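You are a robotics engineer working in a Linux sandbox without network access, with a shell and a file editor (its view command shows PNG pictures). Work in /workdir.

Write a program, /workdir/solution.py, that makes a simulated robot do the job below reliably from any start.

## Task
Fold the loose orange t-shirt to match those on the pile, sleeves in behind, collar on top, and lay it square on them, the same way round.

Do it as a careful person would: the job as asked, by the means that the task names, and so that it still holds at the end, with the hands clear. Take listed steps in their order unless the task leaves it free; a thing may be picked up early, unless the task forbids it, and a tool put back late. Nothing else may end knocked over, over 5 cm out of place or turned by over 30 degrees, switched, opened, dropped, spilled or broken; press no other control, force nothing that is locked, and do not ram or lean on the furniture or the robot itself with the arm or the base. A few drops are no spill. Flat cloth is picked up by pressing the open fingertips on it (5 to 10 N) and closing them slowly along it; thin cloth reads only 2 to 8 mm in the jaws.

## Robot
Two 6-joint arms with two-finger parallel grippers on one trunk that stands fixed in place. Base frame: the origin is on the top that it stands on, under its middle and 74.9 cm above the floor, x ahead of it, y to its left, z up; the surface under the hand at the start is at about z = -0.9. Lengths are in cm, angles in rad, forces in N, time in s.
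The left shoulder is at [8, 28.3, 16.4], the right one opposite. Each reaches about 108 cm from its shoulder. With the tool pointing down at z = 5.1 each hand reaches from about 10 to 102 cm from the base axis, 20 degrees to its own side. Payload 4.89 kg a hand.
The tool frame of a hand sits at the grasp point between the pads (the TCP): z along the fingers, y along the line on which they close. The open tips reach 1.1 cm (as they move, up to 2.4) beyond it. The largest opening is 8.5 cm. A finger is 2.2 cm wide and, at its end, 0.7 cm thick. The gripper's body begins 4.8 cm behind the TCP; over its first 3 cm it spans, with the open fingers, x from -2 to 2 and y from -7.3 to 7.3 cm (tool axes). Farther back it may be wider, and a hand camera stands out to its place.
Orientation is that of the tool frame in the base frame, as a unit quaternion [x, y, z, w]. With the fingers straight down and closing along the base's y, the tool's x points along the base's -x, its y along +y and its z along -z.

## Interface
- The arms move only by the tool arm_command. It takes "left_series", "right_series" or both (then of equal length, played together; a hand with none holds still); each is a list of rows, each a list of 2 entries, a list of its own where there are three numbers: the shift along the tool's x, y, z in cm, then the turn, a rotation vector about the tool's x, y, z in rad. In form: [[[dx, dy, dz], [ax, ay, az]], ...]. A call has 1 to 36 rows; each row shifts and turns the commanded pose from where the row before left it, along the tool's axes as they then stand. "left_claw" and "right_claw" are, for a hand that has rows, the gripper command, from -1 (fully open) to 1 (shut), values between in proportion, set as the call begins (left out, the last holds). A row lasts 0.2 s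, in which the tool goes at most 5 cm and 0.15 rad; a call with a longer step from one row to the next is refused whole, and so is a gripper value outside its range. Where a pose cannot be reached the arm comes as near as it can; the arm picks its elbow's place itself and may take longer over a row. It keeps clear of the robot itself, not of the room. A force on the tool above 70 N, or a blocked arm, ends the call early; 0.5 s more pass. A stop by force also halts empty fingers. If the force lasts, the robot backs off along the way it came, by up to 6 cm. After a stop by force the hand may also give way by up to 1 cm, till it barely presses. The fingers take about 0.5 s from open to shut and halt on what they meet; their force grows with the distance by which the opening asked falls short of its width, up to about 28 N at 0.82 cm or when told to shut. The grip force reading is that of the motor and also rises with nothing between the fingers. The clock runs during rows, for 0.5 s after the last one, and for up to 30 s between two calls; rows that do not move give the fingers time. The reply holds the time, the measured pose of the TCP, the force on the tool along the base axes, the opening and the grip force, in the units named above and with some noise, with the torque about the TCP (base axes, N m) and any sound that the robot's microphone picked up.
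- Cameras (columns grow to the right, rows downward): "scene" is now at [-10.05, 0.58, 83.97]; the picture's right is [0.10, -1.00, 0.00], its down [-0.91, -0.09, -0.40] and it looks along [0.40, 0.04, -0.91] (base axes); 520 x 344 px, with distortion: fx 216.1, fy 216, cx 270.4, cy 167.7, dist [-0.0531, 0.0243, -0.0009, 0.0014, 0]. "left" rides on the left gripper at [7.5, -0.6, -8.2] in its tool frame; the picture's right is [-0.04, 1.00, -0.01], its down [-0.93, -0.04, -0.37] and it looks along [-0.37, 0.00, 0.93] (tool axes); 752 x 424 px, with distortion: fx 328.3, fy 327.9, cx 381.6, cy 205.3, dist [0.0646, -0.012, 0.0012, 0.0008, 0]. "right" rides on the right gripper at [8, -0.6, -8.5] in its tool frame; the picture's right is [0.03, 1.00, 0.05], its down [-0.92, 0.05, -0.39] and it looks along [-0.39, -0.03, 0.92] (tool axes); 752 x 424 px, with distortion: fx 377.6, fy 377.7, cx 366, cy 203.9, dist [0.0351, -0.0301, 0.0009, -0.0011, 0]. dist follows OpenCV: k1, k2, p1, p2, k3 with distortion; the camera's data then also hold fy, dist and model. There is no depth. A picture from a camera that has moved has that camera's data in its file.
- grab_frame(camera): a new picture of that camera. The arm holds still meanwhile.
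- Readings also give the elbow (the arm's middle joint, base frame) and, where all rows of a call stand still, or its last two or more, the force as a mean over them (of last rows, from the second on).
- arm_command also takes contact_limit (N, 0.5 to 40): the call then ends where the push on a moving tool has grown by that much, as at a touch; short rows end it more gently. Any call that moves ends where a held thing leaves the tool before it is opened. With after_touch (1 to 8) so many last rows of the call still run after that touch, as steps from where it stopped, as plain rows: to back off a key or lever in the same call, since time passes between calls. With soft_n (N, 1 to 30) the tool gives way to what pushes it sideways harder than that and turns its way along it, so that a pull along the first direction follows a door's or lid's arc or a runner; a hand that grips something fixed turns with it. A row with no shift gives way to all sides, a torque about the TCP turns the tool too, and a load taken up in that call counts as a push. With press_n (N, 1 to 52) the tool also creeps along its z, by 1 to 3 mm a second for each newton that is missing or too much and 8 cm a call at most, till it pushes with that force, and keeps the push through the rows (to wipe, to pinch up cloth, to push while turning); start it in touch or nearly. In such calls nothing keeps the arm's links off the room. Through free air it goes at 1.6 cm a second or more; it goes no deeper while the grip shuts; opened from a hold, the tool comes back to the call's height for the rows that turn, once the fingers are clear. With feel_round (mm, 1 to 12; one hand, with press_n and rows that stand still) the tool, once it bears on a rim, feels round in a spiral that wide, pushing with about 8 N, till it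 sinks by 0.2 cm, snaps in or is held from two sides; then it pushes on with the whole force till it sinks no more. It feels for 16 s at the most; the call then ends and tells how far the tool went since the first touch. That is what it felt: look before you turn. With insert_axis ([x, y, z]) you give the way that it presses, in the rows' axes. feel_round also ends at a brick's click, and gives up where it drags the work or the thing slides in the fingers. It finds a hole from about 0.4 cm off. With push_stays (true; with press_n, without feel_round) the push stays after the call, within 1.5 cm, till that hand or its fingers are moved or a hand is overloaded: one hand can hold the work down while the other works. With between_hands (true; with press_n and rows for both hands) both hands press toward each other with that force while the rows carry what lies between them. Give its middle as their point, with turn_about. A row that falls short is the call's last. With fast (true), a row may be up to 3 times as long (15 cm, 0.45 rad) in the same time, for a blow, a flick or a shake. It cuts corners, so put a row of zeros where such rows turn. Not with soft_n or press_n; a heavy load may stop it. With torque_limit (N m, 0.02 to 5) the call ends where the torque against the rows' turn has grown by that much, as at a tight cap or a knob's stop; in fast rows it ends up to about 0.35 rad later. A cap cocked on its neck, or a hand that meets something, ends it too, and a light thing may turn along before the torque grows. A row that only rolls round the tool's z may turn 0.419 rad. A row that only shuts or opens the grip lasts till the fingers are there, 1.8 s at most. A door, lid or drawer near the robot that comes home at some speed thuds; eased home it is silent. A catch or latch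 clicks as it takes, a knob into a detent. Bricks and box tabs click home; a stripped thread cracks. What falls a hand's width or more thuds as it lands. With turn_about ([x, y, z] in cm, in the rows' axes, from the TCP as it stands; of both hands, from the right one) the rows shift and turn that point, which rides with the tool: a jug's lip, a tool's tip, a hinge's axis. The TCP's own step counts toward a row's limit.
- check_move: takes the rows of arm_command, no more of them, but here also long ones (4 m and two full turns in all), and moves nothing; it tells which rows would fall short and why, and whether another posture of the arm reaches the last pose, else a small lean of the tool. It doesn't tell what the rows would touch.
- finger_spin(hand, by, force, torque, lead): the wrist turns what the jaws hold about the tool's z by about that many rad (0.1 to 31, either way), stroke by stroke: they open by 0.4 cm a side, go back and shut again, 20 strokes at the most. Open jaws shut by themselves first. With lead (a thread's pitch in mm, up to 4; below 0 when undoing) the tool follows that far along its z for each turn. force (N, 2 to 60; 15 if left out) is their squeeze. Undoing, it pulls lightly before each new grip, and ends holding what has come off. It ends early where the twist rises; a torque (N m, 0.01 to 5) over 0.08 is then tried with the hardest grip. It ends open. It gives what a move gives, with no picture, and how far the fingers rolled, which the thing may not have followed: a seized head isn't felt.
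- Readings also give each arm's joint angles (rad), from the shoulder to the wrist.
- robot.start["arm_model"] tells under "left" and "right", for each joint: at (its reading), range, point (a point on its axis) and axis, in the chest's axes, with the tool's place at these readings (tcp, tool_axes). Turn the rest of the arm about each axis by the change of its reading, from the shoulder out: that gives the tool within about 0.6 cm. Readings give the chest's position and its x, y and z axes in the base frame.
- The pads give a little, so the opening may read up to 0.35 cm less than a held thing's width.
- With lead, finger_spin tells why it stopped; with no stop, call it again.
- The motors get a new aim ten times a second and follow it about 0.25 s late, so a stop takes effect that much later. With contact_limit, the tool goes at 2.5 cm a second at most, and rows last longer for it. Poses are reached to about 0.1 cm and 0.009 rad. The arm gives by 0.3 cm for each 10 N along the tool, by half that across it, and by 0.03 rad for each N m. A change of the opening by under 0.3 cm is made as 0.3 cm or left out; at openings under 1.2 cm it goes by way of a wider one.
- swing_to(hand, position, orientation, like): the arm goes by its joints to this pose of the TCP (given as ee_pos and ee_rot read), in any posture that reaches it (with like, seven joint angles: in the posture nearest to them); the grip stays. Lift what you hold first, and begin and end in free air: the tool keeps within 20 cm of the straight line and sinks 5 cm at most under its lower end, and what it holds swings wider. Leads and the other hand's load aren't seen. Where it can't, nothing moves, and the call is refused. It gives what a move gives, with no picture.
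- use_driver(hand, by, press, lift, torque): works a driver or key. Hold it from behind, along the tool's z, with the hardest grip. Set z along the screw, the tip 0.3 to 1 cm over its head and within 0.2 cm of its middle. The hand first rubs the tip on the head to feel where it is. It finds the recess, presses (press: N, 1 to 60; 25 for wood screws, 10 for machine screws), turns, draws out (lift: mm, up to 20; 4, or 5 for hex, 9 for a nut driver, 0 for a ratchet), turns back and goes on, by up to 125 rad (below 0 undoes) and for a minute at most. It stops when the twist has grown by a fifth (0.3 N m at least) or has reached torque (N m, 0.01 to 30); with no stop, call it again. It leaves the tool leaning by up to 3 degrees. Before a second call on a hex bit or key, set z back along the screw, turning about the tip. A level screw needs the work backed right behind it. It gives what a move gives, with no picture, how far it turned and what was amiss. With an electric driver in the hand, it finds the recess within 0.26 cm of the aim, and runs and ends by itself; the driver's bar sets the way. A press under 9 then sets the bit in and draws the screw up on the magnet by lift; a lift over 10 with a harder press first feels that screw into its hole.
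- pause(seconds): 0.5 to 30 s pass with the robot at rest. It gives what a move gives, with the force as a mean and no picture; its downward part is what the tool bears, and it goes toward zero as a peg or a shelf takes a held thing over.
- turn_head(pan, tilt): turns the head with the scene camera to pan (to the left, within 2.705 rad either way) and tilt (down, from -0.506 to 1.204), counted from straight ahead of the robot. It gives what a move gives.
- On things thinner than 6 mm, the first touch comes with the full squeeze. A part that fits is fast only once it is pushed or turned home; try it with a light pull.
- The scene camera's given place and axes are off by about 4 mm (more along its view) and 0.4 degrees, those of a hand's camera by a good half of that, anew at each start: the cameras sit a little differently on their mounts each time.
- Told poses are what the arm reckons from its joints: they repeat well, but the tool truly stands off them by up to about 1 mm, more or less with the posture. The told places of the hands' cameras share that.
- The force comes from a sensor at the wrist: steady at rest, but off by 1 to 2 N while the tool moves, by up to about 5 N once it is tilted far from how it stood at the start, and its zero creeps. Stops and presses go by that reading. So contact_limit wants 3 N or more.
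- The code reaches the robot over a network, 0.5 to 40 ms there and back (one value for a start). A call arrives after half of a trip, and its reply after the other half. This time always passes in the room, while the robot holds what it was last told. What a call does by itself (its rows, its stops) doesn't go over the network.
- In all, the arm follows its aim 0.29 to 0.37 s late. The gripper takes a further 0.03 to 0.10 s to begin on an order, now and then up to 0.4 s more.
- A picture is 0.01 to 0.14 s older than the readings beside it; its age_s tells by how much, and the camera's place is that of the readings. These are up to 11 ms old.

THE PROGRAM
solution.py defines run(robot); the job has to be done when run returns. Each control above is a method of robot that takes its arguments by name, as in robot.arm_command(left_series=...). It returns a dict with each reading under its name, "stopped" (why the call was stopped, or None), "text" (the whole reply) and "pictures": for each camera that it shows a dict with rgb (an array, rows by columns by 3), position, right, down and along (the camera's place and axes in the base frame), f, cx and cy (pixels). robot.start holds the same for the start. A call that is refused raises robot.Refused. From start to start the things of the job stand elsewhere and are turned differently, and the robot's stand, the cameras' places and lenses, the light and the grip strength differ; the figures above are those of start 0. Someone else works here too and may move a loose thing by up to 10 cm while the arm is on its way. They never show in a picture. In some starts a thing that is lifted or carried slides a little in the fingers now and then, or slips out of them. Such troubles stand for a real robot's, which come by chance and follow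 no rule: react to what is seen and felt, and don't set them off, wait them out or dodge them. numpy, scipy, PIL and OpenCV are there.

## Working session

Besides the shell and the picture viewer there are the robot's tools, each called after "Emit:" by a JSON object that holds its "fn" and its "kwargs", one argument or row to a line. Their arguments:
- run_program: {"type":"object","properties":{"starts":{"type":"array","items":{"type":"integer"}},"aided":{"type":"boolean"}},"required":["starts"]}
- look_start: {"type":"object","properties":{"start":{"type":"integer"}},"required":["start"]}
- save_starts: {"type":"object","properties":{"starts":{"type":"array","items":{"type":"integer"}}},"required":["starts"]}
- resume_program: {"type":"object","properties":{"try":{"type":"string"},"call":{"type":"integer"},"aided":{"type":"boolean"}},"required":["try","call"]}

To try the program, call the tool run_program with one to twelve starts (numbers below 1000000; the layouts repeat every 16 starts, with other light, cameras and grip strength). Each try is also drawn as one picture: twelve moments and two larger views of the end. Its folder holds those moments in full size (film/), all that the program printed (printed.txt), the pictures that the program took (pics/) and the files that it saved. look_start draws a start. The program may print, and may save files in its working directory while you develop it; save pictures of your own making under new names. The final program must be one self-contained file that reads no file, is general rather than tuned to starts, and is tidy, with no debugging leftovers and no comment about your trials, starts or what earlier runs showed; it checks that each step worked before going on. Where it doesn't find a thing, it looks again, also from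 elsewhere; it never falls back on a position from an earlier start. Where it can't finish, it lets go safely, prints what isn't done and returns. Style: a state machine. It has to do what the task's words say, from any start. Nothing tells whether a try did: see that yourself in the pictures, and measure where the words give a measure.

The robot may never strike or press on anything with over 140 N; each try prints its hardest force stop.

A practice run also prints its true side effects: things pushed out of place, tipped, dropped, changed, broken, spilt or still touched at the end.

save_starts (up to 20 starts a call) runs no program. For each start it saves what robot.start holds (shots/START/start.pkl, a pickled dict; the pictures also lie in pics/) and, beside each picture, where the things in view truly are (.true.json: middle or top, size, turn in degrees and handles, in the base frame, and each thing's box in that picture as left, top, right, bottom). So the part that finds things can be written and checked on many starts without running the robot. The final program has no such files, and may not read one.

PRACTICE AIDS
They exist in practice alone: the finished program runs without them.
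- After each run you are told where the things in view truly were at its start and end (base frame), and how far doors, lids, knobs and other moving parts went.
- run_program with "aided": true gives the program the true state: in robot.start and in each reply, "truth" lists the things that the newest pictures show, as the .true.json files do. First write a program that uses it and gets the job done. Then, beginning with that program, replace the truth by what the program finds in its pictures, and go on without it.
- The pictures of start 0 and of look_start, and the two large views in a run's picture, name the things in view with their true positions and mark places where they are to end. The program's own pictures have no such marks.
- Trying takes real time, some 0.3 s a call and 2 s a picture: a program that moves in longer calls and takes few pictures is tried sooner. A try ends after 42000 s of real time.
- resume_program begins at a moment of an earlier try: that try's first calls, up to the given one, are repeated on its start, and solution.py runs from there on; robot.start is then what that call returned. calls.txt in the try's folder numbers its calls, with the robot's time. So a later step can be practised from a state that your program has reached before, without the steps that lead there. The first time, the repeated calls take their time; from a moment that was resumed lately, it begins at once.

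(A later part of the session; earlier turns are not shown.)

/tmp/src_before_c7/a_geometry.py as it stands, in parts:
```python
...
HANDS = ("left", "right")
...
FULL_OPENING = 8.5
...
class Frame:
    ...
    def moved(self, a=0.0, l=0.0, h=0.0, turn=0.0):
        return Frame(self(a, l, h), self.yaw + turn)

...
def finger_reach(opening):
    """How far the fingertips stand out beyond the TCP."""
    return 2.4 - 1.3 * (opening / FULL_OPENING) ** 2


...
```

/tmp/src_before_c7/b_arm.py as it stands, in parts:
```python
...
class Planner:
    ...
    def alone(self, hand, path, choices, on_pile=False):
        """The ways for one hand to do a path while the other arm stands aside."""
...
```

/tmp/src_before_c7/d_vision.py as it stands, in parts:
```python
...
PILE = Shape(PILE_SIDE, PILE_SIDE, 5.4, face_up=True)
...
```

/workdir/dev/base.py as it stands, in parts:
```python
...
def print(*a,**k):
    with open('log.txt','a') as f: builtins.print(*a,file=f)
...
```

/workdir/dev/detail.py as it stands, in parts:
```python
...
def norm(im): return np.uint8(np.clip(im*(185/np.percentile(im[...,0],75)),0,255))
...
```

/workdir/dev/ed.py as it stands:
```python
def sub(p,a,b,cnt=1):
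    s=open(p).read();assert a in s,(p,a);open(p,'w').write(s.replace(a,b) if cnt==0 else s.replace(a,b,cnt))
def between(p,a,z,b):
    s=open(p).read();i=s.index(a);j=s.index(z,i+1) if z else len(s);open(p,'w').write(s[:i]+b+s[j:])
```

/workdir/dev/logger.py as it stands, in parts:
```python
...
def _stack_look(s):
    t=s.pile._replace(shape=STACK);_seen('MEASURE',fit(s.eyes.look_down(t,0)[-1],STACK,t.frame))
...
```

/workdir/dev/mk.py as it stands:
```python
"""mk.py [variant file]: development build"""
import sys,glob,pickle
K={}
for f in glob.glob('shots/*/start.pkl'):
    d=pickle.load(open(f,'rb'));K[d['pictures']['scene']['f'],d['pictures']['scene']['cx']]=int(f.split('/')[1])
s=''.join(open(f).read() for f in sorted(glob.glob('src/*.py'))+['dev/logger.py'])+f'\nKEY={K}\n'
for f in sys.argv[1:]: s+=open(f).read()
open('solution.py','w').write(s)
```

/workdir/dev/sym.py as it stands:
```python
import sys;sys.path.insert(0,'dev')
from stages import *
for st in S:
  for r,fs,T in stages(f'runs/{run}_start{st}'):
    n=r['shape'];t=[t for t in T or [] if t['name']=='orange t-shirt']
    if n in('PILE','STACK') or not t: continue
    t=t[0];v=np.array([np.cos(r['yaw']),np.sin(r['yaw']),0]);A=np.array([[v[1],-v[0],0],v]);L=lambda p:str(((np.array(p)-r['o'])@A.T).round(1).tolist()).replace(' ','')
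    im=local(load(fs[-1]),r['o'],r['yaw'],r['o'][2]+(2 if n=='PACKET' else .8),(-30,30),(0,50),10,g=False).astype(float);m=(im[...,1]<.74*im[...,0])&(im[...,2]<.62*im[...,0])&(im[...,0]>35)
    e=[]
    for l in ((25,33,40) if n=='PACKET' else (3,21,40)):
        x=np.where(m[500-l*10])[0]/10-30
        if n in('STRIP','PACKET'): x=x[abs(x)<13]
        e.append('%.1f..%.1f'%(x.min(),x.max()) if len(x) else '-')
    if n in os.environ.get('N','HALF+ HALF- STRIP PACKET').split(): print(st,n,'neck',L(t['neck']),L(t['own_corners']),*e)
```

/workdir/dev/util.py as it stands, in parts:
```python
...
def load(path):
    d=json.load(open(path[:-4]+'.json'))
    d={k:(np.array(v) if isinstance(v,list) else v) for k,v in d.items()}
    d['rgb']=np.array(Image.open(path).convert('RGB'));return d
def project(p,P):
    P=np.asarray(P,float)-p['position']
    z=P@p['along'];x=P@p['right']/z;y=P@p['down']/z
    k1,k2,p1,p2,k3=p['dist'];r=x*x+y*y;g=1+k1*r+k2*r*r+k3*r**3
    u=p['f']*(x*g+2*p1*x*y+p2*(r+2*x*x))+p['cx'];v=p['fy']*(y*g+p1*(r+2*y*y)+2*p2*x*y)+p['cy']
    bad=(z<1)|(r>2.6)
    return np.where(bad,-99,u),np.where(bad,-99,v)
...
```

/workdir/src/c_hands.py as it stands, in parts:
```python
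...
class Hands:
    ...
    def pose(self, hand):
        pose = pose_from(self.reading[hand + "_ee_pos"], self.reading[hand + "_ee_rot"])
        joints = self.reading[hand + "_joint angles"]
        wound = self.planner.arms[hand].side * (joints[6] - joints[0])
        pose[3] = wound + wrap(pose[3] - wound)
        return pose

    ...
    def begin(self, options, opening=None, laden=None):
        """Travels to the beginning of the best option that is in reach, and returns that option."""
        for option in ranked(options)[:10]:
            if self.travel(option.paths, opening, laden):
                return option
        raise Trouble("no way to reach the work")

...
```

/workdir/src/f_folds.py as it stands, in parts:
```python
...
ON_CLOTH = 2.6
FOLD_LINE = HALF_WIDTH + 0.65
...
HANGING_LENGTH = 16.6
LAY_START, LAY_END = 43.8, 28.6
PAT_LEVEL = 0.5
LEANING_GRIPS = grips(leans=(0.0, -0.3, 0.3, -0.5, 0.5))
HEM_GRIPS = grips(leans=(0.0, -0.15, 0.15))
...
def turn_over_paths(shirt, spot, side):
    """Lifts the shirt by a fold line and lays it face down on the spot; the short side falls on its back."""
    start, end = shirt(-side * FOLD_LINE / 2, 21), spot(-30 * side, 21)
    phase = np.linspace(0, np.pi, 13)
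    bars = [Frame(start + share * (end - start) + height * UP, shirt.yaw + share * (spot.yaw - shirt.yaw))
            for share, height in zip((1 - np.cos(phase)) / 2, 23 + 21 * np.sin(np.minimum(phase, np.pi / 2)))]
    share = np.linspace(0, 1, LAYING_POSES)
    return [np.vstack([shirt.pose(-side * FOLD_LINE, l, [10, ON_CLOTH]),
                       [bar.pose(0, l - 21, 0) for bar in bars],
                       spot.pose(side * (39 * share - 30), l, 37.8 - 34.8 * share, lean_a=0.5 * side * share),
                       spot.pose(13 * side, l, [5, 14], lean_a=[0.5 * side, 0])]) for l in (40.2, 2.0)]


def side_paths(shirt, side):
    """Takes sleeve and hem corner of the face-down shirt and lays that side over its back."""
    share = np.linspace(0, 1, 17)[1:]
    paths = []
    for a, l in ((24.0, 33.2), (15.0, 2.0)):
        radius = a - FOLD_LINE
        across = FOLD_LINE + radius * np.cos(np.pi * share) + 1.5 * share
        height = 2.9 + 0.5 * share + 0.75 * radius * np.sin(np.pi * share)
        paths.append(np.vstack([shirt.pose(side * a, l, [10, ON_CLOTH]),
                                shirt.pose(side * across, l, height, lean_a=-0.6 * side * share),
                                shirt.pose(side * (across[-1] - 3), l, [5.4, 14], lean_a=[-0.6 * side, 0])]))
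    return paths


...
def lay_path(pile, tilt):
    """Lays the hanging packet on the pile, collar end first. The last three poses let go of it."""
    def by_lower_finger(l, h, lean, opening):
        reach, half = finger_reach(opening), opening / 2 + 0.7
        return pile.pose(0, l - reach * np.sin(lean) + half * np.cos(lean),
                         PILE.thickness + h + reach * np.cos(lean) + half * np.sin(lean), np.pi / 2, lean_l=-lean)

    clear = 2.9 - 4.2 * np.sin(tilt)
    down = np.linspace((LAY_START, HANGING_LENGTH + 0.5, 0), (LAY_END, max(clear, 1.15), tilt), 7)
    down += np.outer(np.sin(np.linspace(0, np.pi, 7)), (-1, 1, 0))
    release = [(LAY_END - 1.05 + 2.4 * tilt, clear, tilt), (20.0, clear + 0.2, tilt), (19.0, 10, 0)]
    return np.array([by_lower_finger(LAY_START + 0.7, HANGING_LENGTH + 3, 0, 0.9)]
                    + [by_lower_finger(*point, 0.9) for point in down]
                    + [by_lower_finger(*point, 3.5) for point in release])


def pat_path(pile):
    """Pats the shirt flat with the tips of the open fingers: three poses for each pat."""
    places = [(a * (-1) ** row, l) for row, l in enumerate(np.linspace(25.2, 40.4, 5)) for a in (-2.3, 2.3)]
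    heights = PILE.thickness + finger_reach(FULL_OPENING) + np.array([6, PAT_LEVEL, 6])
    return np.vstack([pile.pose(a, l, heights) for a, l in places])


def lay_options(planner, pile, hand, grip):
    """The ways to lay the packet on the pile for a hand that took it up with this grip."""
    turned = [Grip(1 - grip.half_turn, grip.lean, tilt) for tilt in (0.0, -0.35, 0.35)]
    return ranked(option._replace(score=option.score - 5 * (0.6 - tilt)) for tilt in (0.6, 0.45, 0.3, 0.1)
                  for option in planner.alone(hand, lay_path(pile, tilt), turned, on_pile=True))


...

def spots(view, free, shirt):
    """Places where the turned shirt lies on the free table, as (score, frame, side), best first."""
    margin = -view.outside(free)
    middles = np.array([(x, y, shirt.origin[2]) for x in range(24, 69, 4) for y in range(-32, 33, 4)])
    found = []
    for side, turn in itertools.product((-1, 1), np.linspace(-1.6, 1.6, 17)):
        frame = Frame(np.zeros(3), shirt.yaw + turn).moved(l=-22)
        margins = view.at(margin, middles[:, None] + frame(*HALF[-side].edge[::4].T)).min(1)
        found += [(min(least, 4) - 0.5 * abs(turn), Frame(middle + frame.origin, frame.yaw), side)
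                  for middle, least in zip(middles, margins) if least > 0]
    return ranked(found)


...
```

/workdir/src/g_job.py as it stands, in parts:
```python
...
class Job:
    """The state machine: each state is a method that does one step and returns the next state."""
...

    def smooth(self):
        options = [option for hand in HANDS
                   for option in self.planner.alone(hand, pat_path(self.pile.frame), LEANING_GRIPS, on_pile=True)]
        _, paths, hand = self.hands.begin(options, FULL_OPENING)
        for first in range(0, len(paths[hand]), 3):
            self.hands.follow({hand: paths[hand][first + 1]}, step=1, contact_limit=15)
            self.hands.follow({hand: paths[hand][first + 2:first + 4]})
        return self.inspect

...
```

View /workdir/runs/020_start11/film.png

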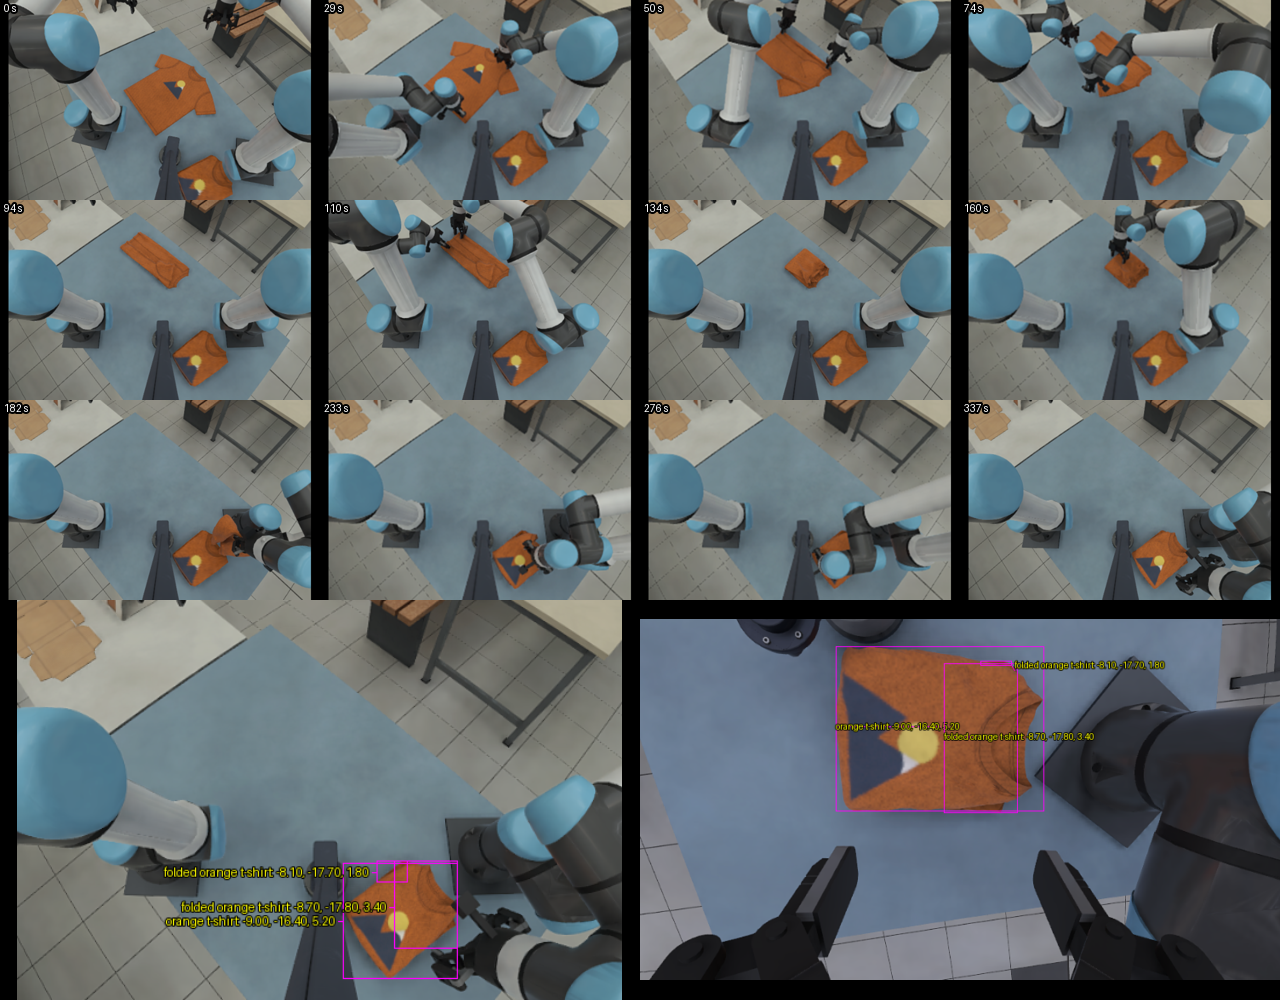

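```bash
cd /workdir && grep -h CHECK runs/020_start1[135]/log.txt | cut -c8-200 | sed -n '1p;9,13p'; N="STRIP" python dev/sym.py 020; python dev/stages.py 020
```

```text
172 CHECK right hand would fall short: row 35 (row 35: the arm would meet the robot's body; short by 1.0 cm and 0.0 rad; another posture of the arm reaches the last pose)
196 CHECK left hand would fall short: row 1 (row 1: the arm would meet the other arm; short by 46.0 cm and 0.803 rad; another posture of the arm reaches the last pose) right hand would fall sho
113 CHECK left hand would fall short: row 35 (row 35: the arm would meet the robot's body; short by 0.8 cm and 0.0 rad; another posture of the arm reaches the last pose)
114 CHECK left hand would fall short: row 35 (row 35: the arm would meet the robot's body; short by 0.8 cm and 0.0 rad; another posture of the arm reaches the last pose)
115 CHECK left hand would fall short: row 35 (row 35: the arm would meet the robot's body; short by 0.8 cm and 0.0 rad; another posture of the arm reaches the last pose)
116 CHECK left hand would fall short: row 35 (row 35: the arm would meet the robot's body; short by 0.8 cm and 0.0 rad; another posture of the arm reaches the last pose)
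0 STRIP neck [-0.3,43.2] [[2.2,0.1],[-3.1,0.7],[6.0,33.9],[-6.9,34.4]] -8.9..9.0 -8.7..8.8 -8.5..8.7
1 STRIP neck [0.2,42.7] [[2.5,0.3],[-1.9,0.1],[7.1,34.0],[-4.8,32.9]] -8.5..8.5 -8.7..8.6 -8.7..8.4
4 STRIP neck [-0.0,43.0] [[2.2,0.3],[-2.4,0.4],[4.5,33.3],[-6.7,34.4]] -8.5..8.8 -8.7..8.8 -8.4..8.4
5 STRIP neck [0.2,42.9] [[2.0,-0.1],[-2.5,0.6],[5.9,33.7],[-6.0,34.7]] -8.7..8.9 -8.8..8.8 -8.4..8.5
6 STRIP neck [0.9,43.6] [[2.3,1.0],[-1.7,1.1],[7.1,35.4],[-4.5,33.9]] -8.6..8.6 -8.2..8.4 -8.5..8.3
7 STRIP neck [1.4,43.0] [[2.5,0.5],[-1.0,0.4],[7.5,34.7],[-4.5,32.8]] -8.2..7.9 -8.1..8.3 -8.2..8.0
9 STRIP neck [0.4,42.2] [[2.9,0.6],[-1.4,0.3],[6.8,34.3],[-4.6,34.2]] -8.2..8.4 -8.7..8.7 -8.7..9.0
10 STRIP neck [-0.8,42.9] [[1.6,0.0],[-2.2,0.5],[4.4,33.0],[-6.8,34.7]] -8.5..8.7 -8.5..8.6 -8.1..8.7
11 STRIP neck [0.3,42.3] [[3.7,-0.1],[-1.8,0.0],[6.8,34.1],[-4.5,33.4]] -8.6..8.9 -9.0..8.9 -8.5..8.9
13 STRIP neck [0.6,42.8] [[2.5,0.5],[-1.0,0.4],[7.3,34.6],[-4.7,33.2]] -8.2..8.3 -8.6..8.6 -8.4..8.1
14 STRIP neck [1.1,42.5] [[2.7,0.8],[-1.4,0.3],[7.1,34.1],[-4.8,32.9]] -8.4..8.4 -8.0..8.1 -7.9..7.9
15 STRIP neck [0.1,43.0] [[2.2,0.4],[-2.0,0.5],[6.1,35.0],[-4.6,34.3]] -8.7..8.6 -8.6..8.8 -8.5..8.6
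```

View /tmp/m.png

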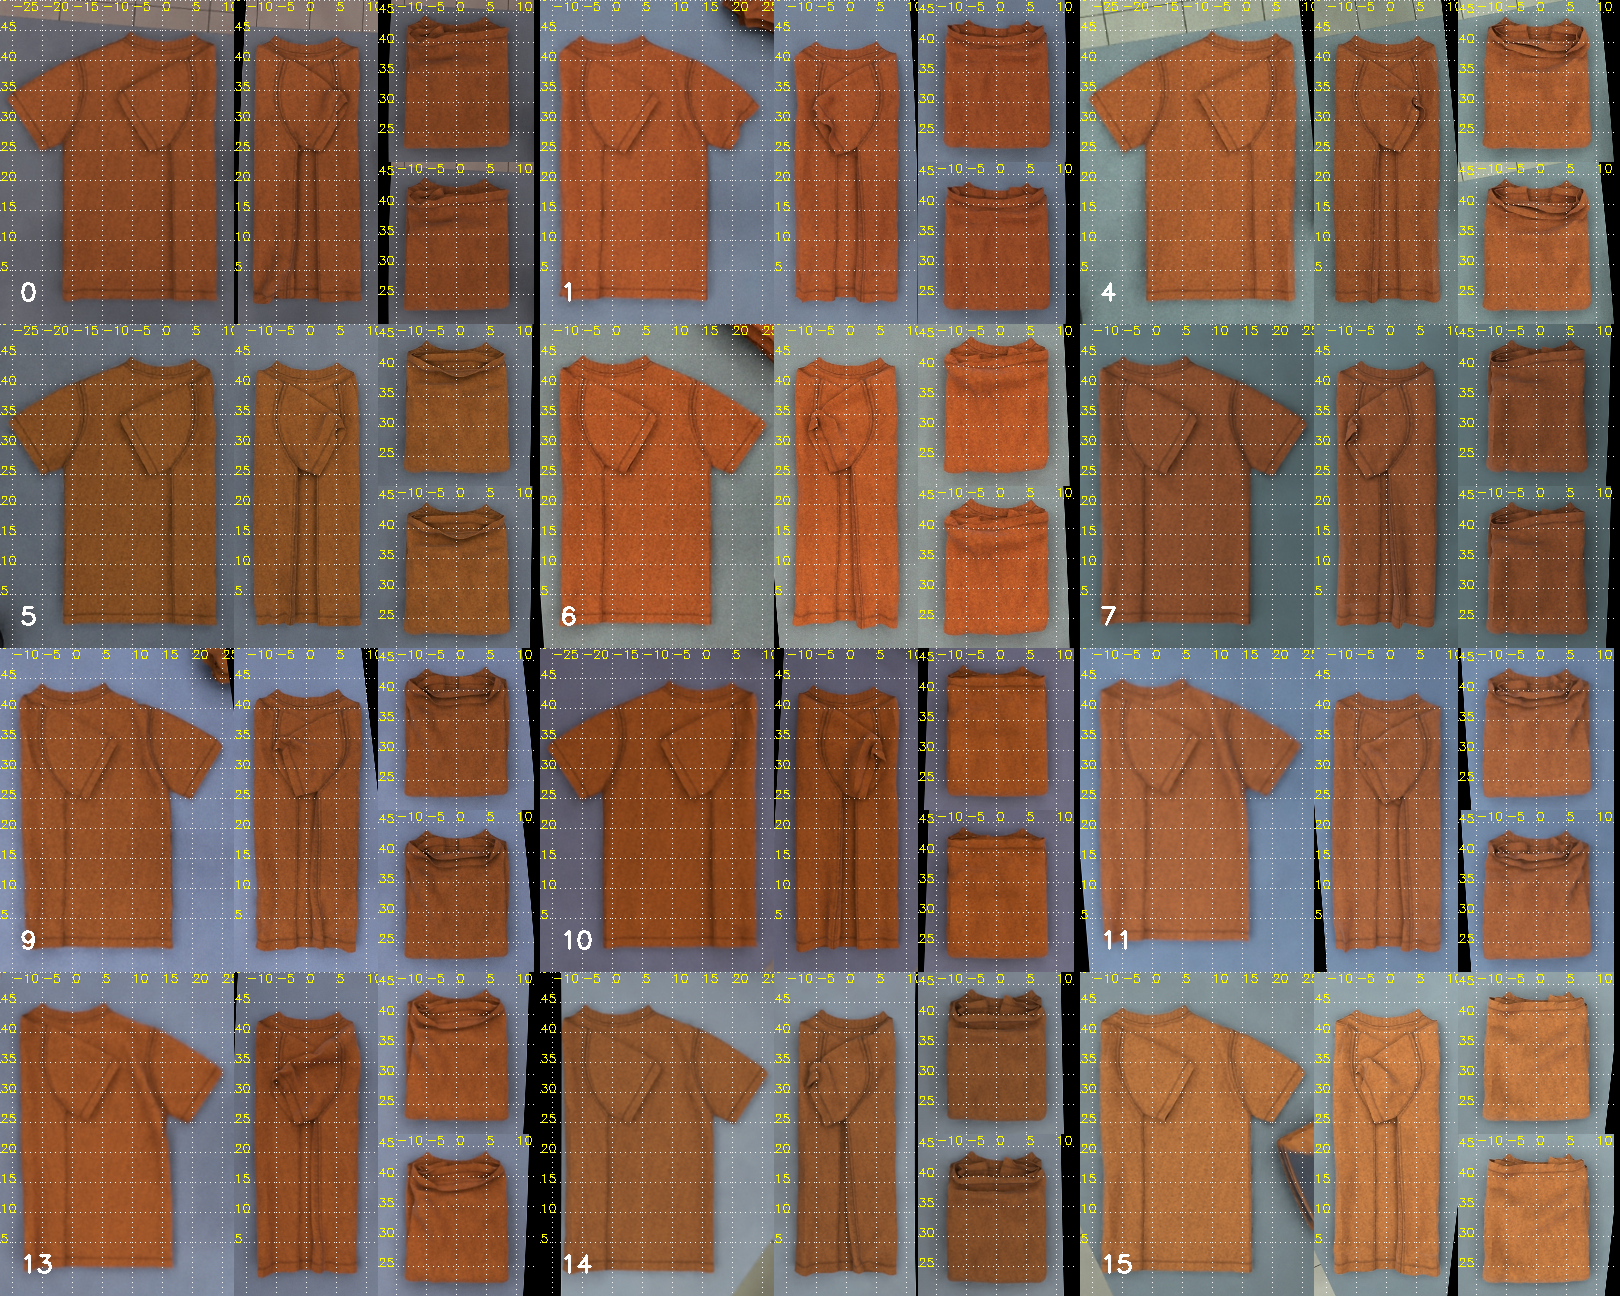

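```bash
cd /workdir && N="HALF+ HALF-" python dev/sym.py 020; N="FACE_UP" python dev/sym.py 020 | cut -c1-90; for s in 0 1 4 5 6 7 9 10 11 13 14 15; do echo "$s $(sed -n '/STATE turn_over/,$p' runs/020_start$s/log.txt | grep BEGIN | head -1| cut -c14-)"; done
```

```text
0 HALF- neck [-0.0,43.7] [[2.0,0.4],[-16.4,0.4],[-25.0,34.7],[-6.8,34.9]] -16.6..8.9 -16.5..29.9 -15.7..8.8
1 HALF+ neck [-0.1,43.3] [[15.7,0.2],[-2.1,0.5],[7.0,34.6],[23.8,33.5]] -8.5..15.7 -8.6..15.8 -8.8..13.9
4 HALF- neck [0.2,43.3] [[2.2,0.4],[-15.7,0.1],[-24.8,34.4],[-6.8,34.8]] -16.0..8.6 -16.1..8.6 -15.3..8.5
5 HALF- neck [0.1,43.3] [[1.8,0.2],[-16.4,0.2],[-24.9,34.7],[-6.3,35.1]] -16.5..8.8 -16.3..8.8 -15.3..8.4
6 HALF+ neck [0.7,43.8] [[16.5,0.7],[-1.5,1.1],[7.0,35.6],[25.2,34.6]] -8.5..16.4 -8.3..16.4 -8.7..15.6
7 HALF+ neck [0.7,43.5] [[16.8,0.2],[-1.1,0.6],[7.2,35.2],[25.6,34.5]] -8.4..16.2 -8.5..16.3 -8.7..15.4
9 HALF+ neck [0.1,42.9] [[16.6,0.3],[-1.3,0.4],[6.8,35.1],[24.3,34.8]] -7.6..16.4 -8.3..16.4 -8.8..13.8
10 HALF- neck [-0.5,43.4] [[1.7,0.4],[-16.8,0.2],[-25.4,34.6],[-6.6,35.2]] -16.5..8.9 -16.5..8.8 -15.4..9.1
11 HALF+ neck [0.1,44.3] [[15.7,1.3],[-1.4,1.6],[7.0,36.2],[24.3,35.2]] -7.9..15.9 -8.7..15.7 -8.7..14.9
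13 HALF+ neck [0.4,44.0] [[16.0,1.1],[-1.1,1.2],[7.2,35.9],[24.5,34.7]] -8.0..16.6 -8.5..16.0 -8.7..15.2
14 HALF+ neck [1.3,43.0] [[17.0,-0.1],[-0.6,0.3],[7.7,34.7],[25.7,34.0]] -7.9..16.7 -7.7..16.7 -8.5..15.5
15 HALF+ neck [-0.2,43.3] [[16.3,0.3],[-1.9,0.5],[6.0,35.4],[24.3,34.5]] -8.3..16.4 -8.3..29.8 -8.5..14.2
0 FACE_UP neck [-0.3,43.6] [[-16.6,0.1],[16.6,0.3],[25.0,34.7],[-25.5,34.5]] -16.4..16.5 -
1 FACE_UP neck [0.2,43.4] [[-16.4,0.0],[16.9,0.0],[25.4,34.6],[-25.0,34.6]] -16.2..29.9 -1
4 FACE_UP neck [-0.1,43.3] [[-16.6,-0.2],[16.7,-0.1],[25.1,34.6],[-25.3,34.3]] -16.4..28.4
5 FACE_UP neck [0.1,43.5] [[-16.6,0.1],[16.7,0.0],[25.3,34.6],[-25.1,34.6]] -16.3..16.4 -1
6 FACE_UP neck [-0.1,43.4] [[-16.6,-0.1],[16.7,0.0],[25.2,34.7],[-25.2,34.5]] -16.3..16.4 
7 FACE_UP neck [-0.1,44.0] [[-16.6,0.6],[16.6,0.6],[25.1,35.3],[-25.3,35.0]] -16.3..16.4 -
9 FACE_UP neck [0.0,43.6] [[-16.4,0.0],[16.9,0.2],[25.3,34.9],[-25.1,34.6]] -16.3..29.9 -1
10 FACE_UP neck [0.2,43.2] [[-16.5,-0.2],[16.8,-0.2],[25.3,34.4],[-25.1,34.4]] -16.4..16.4
11 FACE_UP neck [0.4,43.4] [[-16.2,-0.1],[17.1,0.1],[25.6,34.7],[-24.8,34.6]] -16.0..16.2 
13 FACE_UP neck [0.3,43.4] [[-16.3,-0.0],[17.0,-0.0],[25.6,34.7],[-24.9,34.5]] -16.3..16.4
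14 FACE_UP neck [-0.1,43.0] [[-16.8,-0.4],[16.5,-0.4],[25.2,34.2],[-25.3,34.2]] -16.3..29.
15 FACE_UP neck [-0.1,43.3] [[-16.5,-0.2],[16.8,0.1],[24.9,33.9],[-25.4,34.4]] -16.0..16.7
0 -9.6 {'left': [[0.8, 0.0, 0.0], [0.8, 0.0, 0.0]], 'right': [[0.8, 0.0, 0.0], [0.8, 0.0, 0.0]]}
1 -2.8 {'left': [[-0.0, 0.0, 0.0], [-1.6, 0.0, 0.0]], 'right': [[-0.0, -0.0, -0.1], [-1.6, -0.2, 0.0]]}
4 -7.6 {'left': [[-2.0, -0.1, -0.3], [-2.4, -0.2, -0.2]], 'right': [[1.2, 0.0, 0.0], [0.8, 0.0, 0.0]]}
5 1.7 {'left': [[0.4, 0.0, 0.0], [0.8, 0.0, 0.0]], 'right': [[0.4, 0.0, 0.0], [0.8, 0.0, 0.0]]}
6 -0.5 {'left': [[-0.3, 0.3, -0.1], [-1.7, -0.0, -0.3]], 'right': [[2.9, -0.0, -0.1], [1.5, -0.2, 0.0]]}
7 -0.0 {'left': [[-2.7, 0.0, 0.0], [-1.3, 0.0, 0.0]], 'right': [[0.4, 0.0, 0.0], [1.8, 0.0, 0.0]]}
9 -2.6 {'left': [[-0.1, 0.0, 0.1], [-1.5, 0.2, 0.0]], 'right': [[-0.1, 0.0, 0.0], [-1.5, 0.0, 0.0]]}
10 1.7 {'left': [[0.1, 0.3, 0.0], [-0.9, 0.2, -0.2]], 'right': [[3.3, 0.0, 0.0], [2.3, 0.0, 0.0]]}
11 0.9 {'left': [[-0.7, 0.0, 0.0], [-2.3, 0.0, 0.0]], 'right': [[2.4, 0.0, 0.0], [0.8, 0.0, 0.0]]}
13 -1.4 {'left': [[-0.4, 0.3, -0.1], [-1.8, -0.1, -0.3]], 'right': [[-0.4, 0.0, 0.0], [-1.8, 0.0, 0.0]]}
14 1.3 {'left': [[0.1, 0.0, 0.0], [-0.9, 0.0, 0.0]], 'right': [[3.2, 0.0, -0.1], [2.2, -0.1, -0.1]]}
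15 -7.9 {'left': [[-2.6, 0.0, 0.0], [-1.8, 0.0, 0.0]], 'right': [[0.5, 0.4, 0.2], [1.3, 0.1, 0.5]]}
```

```bash
cd /workdir && cat runs/016_start3/printed.txt; grep -v "pic " runs/016_start3/log.txt | sed -n 1,45p | cut -c8-175; cat dev/v19.py | head -60
```

```text
pull_clear: stopped in row 4 (right hand): the held thing left the tool; the commanded pose is now the measured one
survey: the hand camera does not show what the scene camera found
survey: the hand camera does not show what the scene camera found
Not done: fold the shirt and lay it on the pile.
VARIANT A
STATE survey
2 t=3 {'left_series': 12, 'left_claw': -1.0, 'right_series': 12, 'right_claw': -1.0}  | l [51.06, 32.87, 38.01] F[-0.2, 0.5, 0.2] w8.52 | r [51.0, -32.91, 37.95] F[0.0,
FIND PILE [ 34.7 -13.5   0. ] 15 agree 0.90 [0. 0.]
FIND FACE_UP [36.1 18.6  0. ] 350 agree 0.93 [0. 0.]
6 t=9 {'left_series': 12, 'left_claw': -1.0, 'right_series': 12, 'right_claw': -1.0}  | l [43.53, 24.9, 51.69] F[0.5, 0.4, -0.3] w8.52 | r [50.12, -33.04, 40.0] F[0.2, 
BEGIN -8.2 {'left': [[-0.2, 0.2, -0.0], [-0.2, 0.2, -0.0]]}
7 t=10 {'left_series': 2}  | l [43.56, 24.9, 51.55] F[1.0, 0.5, -0.1] w8.52 , tilt: [-0.002, 1.201]
9 t=12 {'left_series': 5}  | l [42.07, 16.99, 51.64] F[0.1, 0.5, 0.1] w8.52 , tilt: [-0.002, 1.201]
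MEASURE FACE_UP [36.7 17.7 -0.4] 350 agree 0.96 [0. 0.]
STATE pull_clear
STATE reach_for
12 t=17 {'left_series': 13, 'left_claw': -0.41, 'right_series': 13, 'right_claw': -0.41}  | l [34.81, 32.51, 9.63] F[0.4, 0.1, 0.5] w6.04 | r [36.98, -12.03, 13.51] F[0
BEGIN 2.8 {'left': [[0.2, 0.3, 0.0], [0.2, 0.3, 0.0]], 'right': [[0.3, 0.0, 0.0], [0.3, 0.0, 0.0]]}
13 t=18 {'left_series': 3, 'right_series': 3}  | l [35.46, 32.82, 3.46] F[0.4, 0.0, 0.4] w6.04 | r [37.21, -12.01, 9.09] F[0.3, -0.1, 0.3] w6.0 , tilt: [-0.002, 1.201]
14 t=20 {'contact_limit': 6, 'left_series': 4, 'right_series': 4}  | l [34.93, 32.73, 1.85] F[0.9, -0.3, 0.8] w6.04 | r [37.15, -12.01, 7.45] F[0.0, 0.0, 0.8] w6.0 , ti
15 t=21 {'press_n': 7, 'left_series': 5, 'right_series': 5}  | l [34.81, 32.73, 1.58] F[1.6, 0.0, 6.1] w6.04 | r [37.15, -12.01, 6.5] F[-0.2, 0.4, 1.2] w6.0 , tilt: [-0
16 t=23 {'press_n': 7, 'left_series': 5, 'right_series': 5}  | l [34.79, 32.72, 1.56] F[1.9, 0.4, 6.8] w6.08 | r [37.14, -11.99, 5.96] F[0.1, 0.5, 1.5] w6.04 , tilt: [-
17 t=24 {'press_n': 7, 'left_series': 5, 'right_series': 5}  | l [34.79, 32.72, 1.56] F[2.0, 0.0, 6.6] w6.08 | r [37.18, -12.09, 5.53] F[-0.2, 0.3, 2.1] w6.04 , tilt: [
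18 t=26 {'press_n': 7, 'left_series': 5, 'right_series': 5}  | l [34.79, 32.72, 1.56] F[1.9, 0.1, 6.7] w6.08 | r [37.18, -12.06, 5.17] F[-0.1, 0.5, 3.1] w6.04 , tilt: [
19 t=28 {'press_n': 7, 'left_series': 5, 'right_series': 5}  | l [34.79, 32.72, 1.56] F[1.7, 0.4, 6.9] w6.08 | r [37.19, -12.04, 4.9] F[-0.1, 0.3, 4.9] w6.04 , tilt: [-
21 t=34 {'press_n': 7, 'left_series': 1, 'left_claw': 1.0}  | l [34.97, 32.67, 2.05] F[1.8, -0.9, 6.2] w0.4 , tilt: [-0.002, 1.201]
22 t=34 {'left_series': 1, 'left_claw': 1.0}  | l [34.9, 32.66, 2.29] F[0.8, -0.4, -0.1] w0.4 , tilt: [-0.002, 1.201]
GRIP [(0.4, 2.29)]
23 t=37 {'press_n': 15, 'push_stays': 1, 'right_series': 8}  | r [37.16, -12.04, 3.82] F[0.5, 0.2, 8.3] w6.08 , tilt: [-0.002, 1.201]
24 t=40 {'left_series': 13}  | l [32.73, 46.02, 3.32] F[1.4, -11.6, 1.1] w0.44 , tilt: [-0.002, 1.201]
25 t=42 {'left_series': 1, 'left_claw': -0.18}  | l [32.66, 45.94, 3.3] F[0.7, -5.3, 0.1] w5.08 , tilt: [-0.002, 1.201]
26 t=43 {'left_series': 8, 'right_series': 8} stopped in row 4 (right hand): the held thing left the tool; the comma | l [32.97, 46.57, 5.62] F[0.2, -0.1, -0.5] w5.0 | 
STATE let_go
27 t=44 {'left_series': 2, 'left_claw': -0.18}  | l [32.98, 46.57, 5.63] F[0.6, -0.2, -0.7] w5.0 , tilt: [-0.002, 1.201]
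28 t=45 {'right_series': 2, 'right_claw': -0.39}  | r [37.1, -12.11, 10.48] F[-0.2, 0.2, 0.0] w5.92 , tilt: [-0.002, 1.201]
29 t=47 {'left_series': 5, 'right_series': 5}  | l [32.99, 46.57, 17.91] F[0.3, 0.2, -0.7] w5.0 | r [37.11, -12.09, 17.99] F[0.0, -0.3, -0.2] w5.92 , tilt: [-0.002, 1.2
STATE survey
31 t=50 {'left_series': 12, 'left_claw': -1.0, 'right_series': 12, 'right_claw': -1.0}  | l [51.15, 32.75, 38.03] F[0.1, 0.4, -0.2] w8.52 | r [51.0, -32.85, 38.03] F[-0
FIND PILE [ 34.3 -12.1  -0.4] 20 agree 0.90 [0. 0.]
FIND HALF- [30.7 32.8 -0.4] 349 agree 0.67 [0. 0.]
35 t=54 {'left_series': 12, 'left_claw': -1.0, 'right_series': 12, 'right_claw': -1.0}  | l [36.75, 25.47, 39.62] F[0.2, 0.6, 0.5] w8.52 | r [50.11, -33.01, 39.99] F[0.
BEGIN -6.1 {'left': [[-1.8, -0.0, -0.2], [-1.8, -0.0, -0.2]]}
36 t=56 {'left_series': 2}  | l [36.79, 25.23, 39.68] F[0.2, 0.9, 0.2] w8.52 , tilt: [-0.002, 1.201]
38 t=57 {'left_series': 5}  | l [28.99, 26.9, 39.67] F[0.6, 0.4, 0.2] w8.52 , tilt: [-0.002, 1.201]
STATE let_go
40 t=58 {'left_series': 2, 'left_claw': -1.0}  | l [29.01, 26.89, 39.66] F[0.2, 0.5, -0.3] w8.52 , tilt: [-0.002, 1.201]
41 t=60 {'right_series': 2, 'right_claw': -1.0}  | r [50.12, -33.01, 39.99] F[0.5, 0.3, -0.2] w8.52 , tilt: [-0.002, 1.201]
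42 t=60 {'left_series': 1, 'right_series': 1}  | l [29.01, 26.9, 39.67] F[0.3, 0.3, -0.5] w8.52 | r [50.12, -33.01, 39.99] F[0.4, 0.2, -0.2] w8.52 , tilt: [-0.002, 1.20
STATE survey
def _variant(k):
    i=(k-3)//16
    def exp(s):
        H=s.hands;next(s.eyes.overviews())
        W=Frame([43,-6,-.55],np.radians(75))
        paths=[W.pose(0,14,[10,2.6],0,0,.4),W.pose(-1,-3,[14,9],0,0,-.2)]
        paths=H.begin(s.planner.share(paths,LEANING_GRIPS,True),5).paths
        H.touch({'left':paths['left'][1]});H.pinch(['left'],0);H.holding=[];out=[]
        R=paths['right'][1]
        def go(*P,**k):
            for p in P:
                for _ in range(2):
                    try: H.follow({'right':np.r_[p,R[3:]]},step=1,**k);break
                    except Trouble as e: out.append('!')
            out.append('R%.0f'%length(H.reading['right_force']))
        H.stay(['right'],3,opening=0);H.shift({'left':UP+1.5*unit(1.4)})
        if i in(0,1):
            for xy in ((42,-5),(43,-7),(44,-8.5)): go((*xy,9),(*xy,[3.6,2.6][i]));go((*xy,9))
        if i==2:
            for xy in ((44,-3),(45.3,-5.5)): go((*xy,9),(*xy,2.3));go((xy[0]+2,xy[1]+2,2.0),(xy[0]+2,xy[1]+2,9))
        if i==3:
            for _ in range(2): go((40,-9,9),(40,-9,4.2));go((45,-3,3.2));go((45,-3,9))
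        go((36,-13,10),(36,-13,5),opening=5)
        try:
          for j in range(5):
            H.shift({'left':2*unit(1.4)},step=.7);out.append('%.0f'%length(H.reading['left_force']))
        except Trouble as e: out.append(str(e)[:60])
        print(*out);s.left_to_do=None
    Job.survey=exp
```

View /workdir/runs/016_start3/film.png

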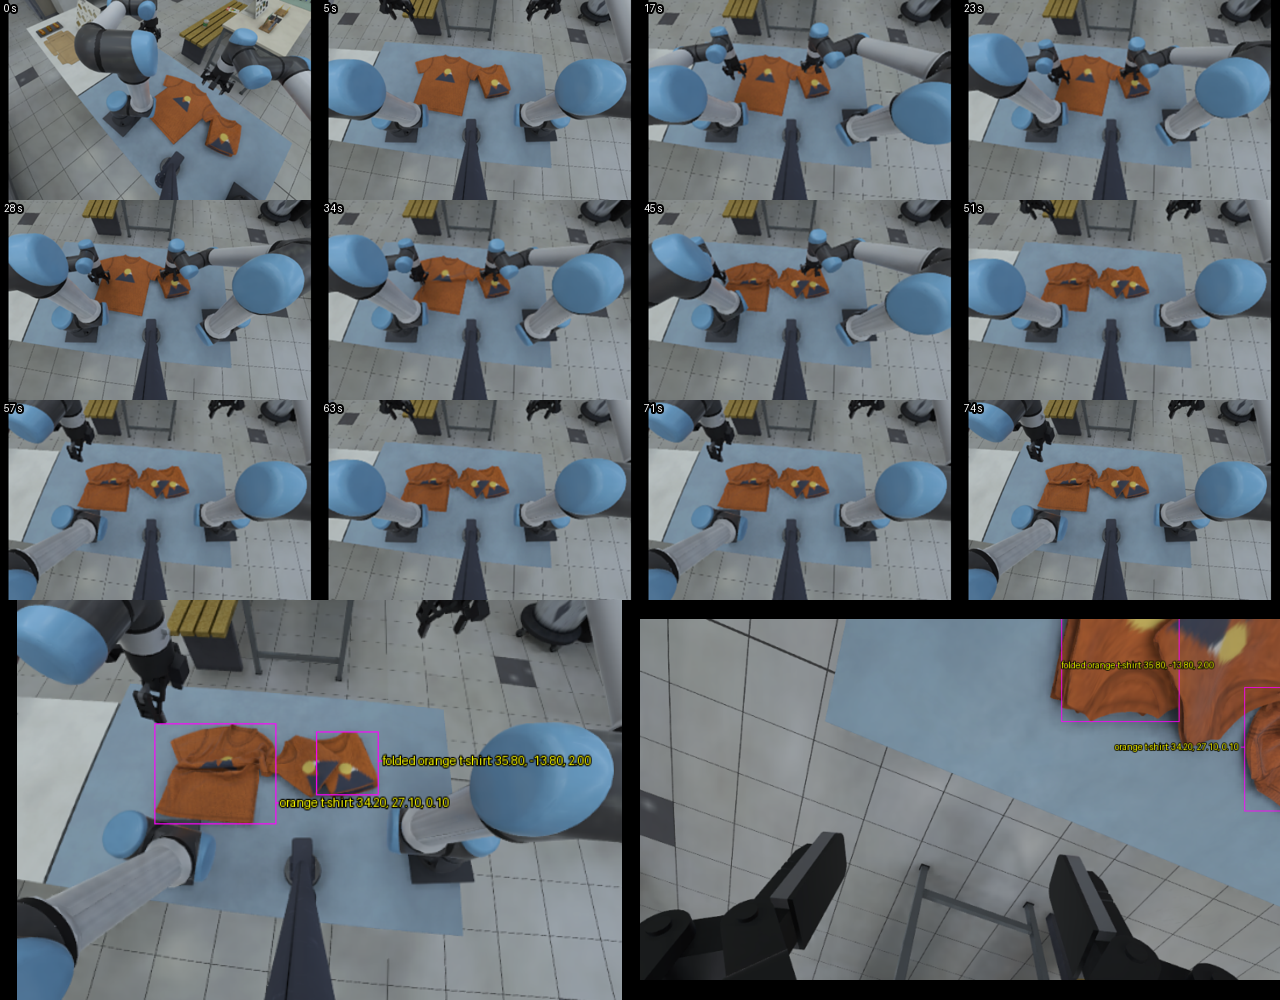

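```bash
cd /workdir && ls shots/3/pics shots/19/pics | head -20; python - <<'EOF'
import sys;sys.path.insert(0,'dev')
from util import *
import glob
ims=[]
for k in (3,19,35,51,67,83):
    best=None
    for f in glob.glob(f'shots/{k}/pics/*right.png')+glob.glob(f'shots/{k}/pics/*left.png'):
        p=load(f);u,v=project(p,[43,-5,3])
        if 60<u<690 and 40<v<330:
            d=np.linalg.norm(p['position']-[43,-5,3])
            if best is None or d<best[0]: best=(d,p,u,v)
    if best:
        d,p,u,v=best;r=p['f']*9/d;M=np.array([[200/r,0,200-200/r*u],[0,200/r,200-200/r*v]]);ims.append(np.uint8(np.clip(cv2.warpAffine(p['rgb'],M,(400,400),flags=cv2.INTER_CUBIC)*1.4,0,255)));print(k,p['position'])
cv2.imwrite('/tmp/m.png',np.hstack(ims[:4])[...,::-1])
print([ (t['name'],t['top_z'],t.get('own_corners'),t['corners']) for t in json.load(open(glob.glob('shots/3/pics/*scene.true.json')[0]))['things']])
EOF
```

```text
shots/19/pics:
000_left.json
000_left.png
000_left.true.json
000_right.json
000_right.png
000_right.true.json
000_scene.json
000_scene.png
000_scene.true.json

shots/3/pics:
000_left.json
000_left.png
000_left.true.json
000_right.json
000_right.png
000_right.true.json
000_scene.json
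000_scene.png
3 [30.37  6.24 38.42]
19 [38.87  7.66 31.01]
51 [38.59  6.77 35.05]
83 [38.72  9.07 38.59]
[('orange t-shirt', 3.9, [[17.9, 38.2, -0.5], [11.8, 5.7, -0.5], [44.5, -8.3, 3.5], [53.3, 40.2, -0.2]], [[53.3, 40.2, -0.2], [17.9, 38.2, -0.5], [11.8, 5.7, -0.5], [44.5, -8.3, 3.5]]), ('folded orange t-shirt', 5.4, None, [[46.6, -21.7, 4.9], [41.9, -3.7, 4.7], [23.0, -11.1, 4.4], [26.5, -24.6, 4.4]]), ('folded orange t-shirt', 3.4, None, [[46.6, -20.9, 2.9], [41.6, -3.1, 2.6], [22.9, -10.7, 2.5], [26.7, -24.1, 2.4]]), ('folded orange t-shirt', 1.3, None, [[46.0, -22.1, 1.0], [45.0, -6.0, 0.8], [22.7, -10.9, 0.6], [25.8, -24.5, 0.5]])]
```

View /tmp/m.png

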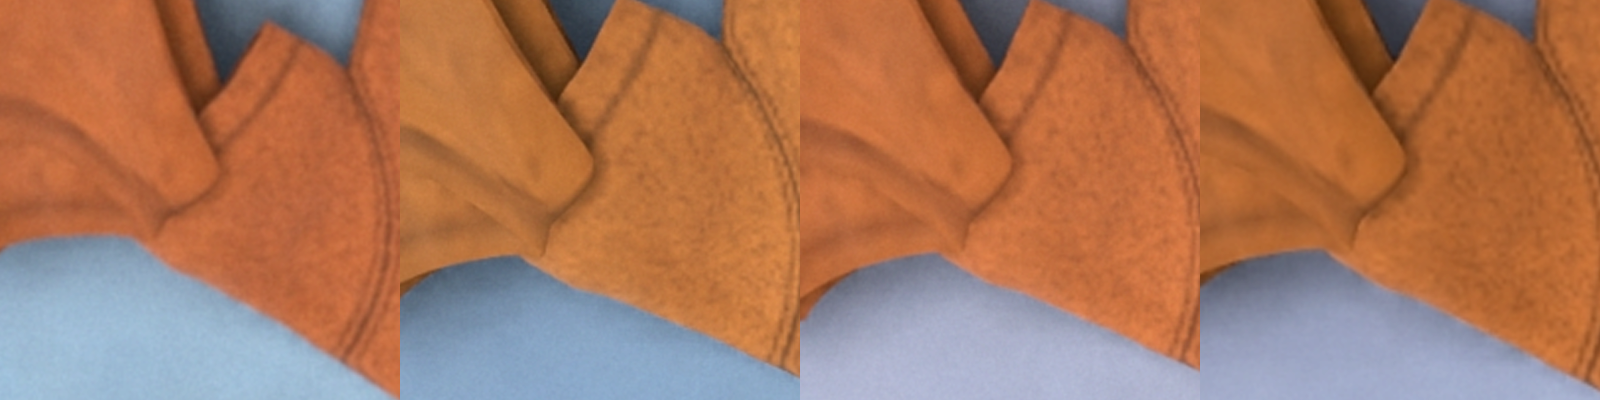

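```bash
cd /workdir && cat > /tmp/e2.py <<'EOF'
import sys;sys.path.insert(0,'dev')
from ed import *
f='src/f_folds.py'
sub(f,'LAY_START, LAY_END = 43.8, 28.6\nPAT_LEVEL = 0.5\n','LAY_START, LAY_END, LAY_CLEAR = 44.3, 29.4, 1.5\nPAT_LEVEL = 0.8\n')
sub(f,'''shirt.pose(-side * FOLD_LINE, l, [10, ON_CLOTH]),''','''shirt.pose(-side * a, l, [10, ON_CLOTH]),''')
sub(f,'''lean_a=[0.5 * side, 0])]) for l in (40.2, 2.0)]''','''lean_a=[0.5 * side, 0])])
            for a, l in ((FOLD_LINE + 0.1, 40.2), (FOLD_LINE + 0.4, 2.0))]''')
sub(f,'+ 1.5 * share','+ 1.7 * share')
sub(f,'clear = 2.9 - 4.2 * np.sin(tilt)','clear = max(3.2 - 4.2 * np.sin(tilt), LAY_CLEAR)')
sub(f,'max(clear, 1.15)','clear')
between(f,'def pat_path','def lay_options','')
sub(f,'def spots(','''def pat_path(pile, turn, level):
    """Pats the shirt down to a level above the pile with the open fingertips: three poses for each pat."""
    frame = pile.moved(l=33, h=PILE.thickness + finger_reach(FULL_OPENING), turn=turn)
    return np.vstack([frame.pose(a * (-1) ** row, l, [6, level, 6])
                      for row, l in enumerate(np.linspace(-7.2, 7.2, 5)) for a in (-2.5, 2.5)])


def pat_options(planner, pile):
    return [option._replace(score=option.score - 2 * level - turn)
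            for hand, turn, level in itertools.product(HANDS, (0, np.pi / 2), (PAT_LEVEL, 2.0))
            for option in planner.alone(hand, pat_path(pile, turn, level), LEANING_GRIPS, on_pile=True)[:3]]


def spots(''')
f='src/g_job.py'
between(f,'    def smooth','        for first in','''    def smooth(self):
        _, paths, hand = self.hands.begin(pat_options(self.planner, self.pile.frame), FULL_OPENING)
''')
EOF
python /tmp/e2.py && cat > dev/v21.py <<'EOF'
_smooth=Job.smooth
def smooth(s):
    for _ in range(2):
        _stack_look(s);r=_smooth(s)
    return r
Job.smooth=smooth
def inspect(s): _stack_look(s);s.left_to_do=None
Job.inspect=inspect
Job.MAX_TROUBLES=3
EOF
python dev/mk.py dev/v21.py && python dev/fake2.py 11; for s in 0 1 4 5 6 7 9 10 11 13 14 15; do python - $s <<'EOF'
import sys,pickle,numpy as np
R=[r for r in pickle.load(open(f'runs/020_start{sys.argv[1]}/rec.pkl','rb')) if r['kind']=='MEASURE' and r['shape'] in('PILE','STACK')]
Q=R[0];v=np.array([np.cos(Q['yaw']),np.sin(Q['yaw']),0]);A=np.array([[v[1],-v[0],0],v])
r=R[3];m=r['o']+34*np.array([np.cos(r['yaw']),np.sin(r['yaw']),0])
print(sys.argv[1],((m-Q['o'])@A.T-[0,34]).round(1),round(np.degrees(r['yaw']-Q['yaw']),1),round(r['agree'],2),np.round(r['stretch'],1))
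EOF
done
```

```text
The shirt lies folded on the pile.
t 278.49999999999966
0 [0.1 1.6] -1.1 1.0 [ 0.  -0.6]
1 [-0.2  1.1] 2.0 1.0 [-0.3 -0.9]
4 [0.1 1.6] -1.3 0.99 [-0.2 -1. ]
5 [ 0.3 -3.1] 0.6 0.97 [-0.2  1.8]
6 [-0.5  0.2] -4.2 1.0 [-0.1 -0.1]
7 [-0.7  0.1] -3.6 1.0 [-0.6 -0.9]
9 [-0.   2.7] 1.7 0.99 [-0.5 -2.1]
10 [0.3 2. ] 4.3 0.99 [-0.1 -0.7]
11 [0.1 1.7] 3.0 0.96 [-0.9 -1.6]
13 [0.6 0.6] 1.0 1.0 [ 0.2 -1. ]
14 [-0.1  2.4] -0.3 0.99 [-0.4 -1.3]
15 [-0.3  1.6] 2.3 0.99 [-0.1 -1.4]
```

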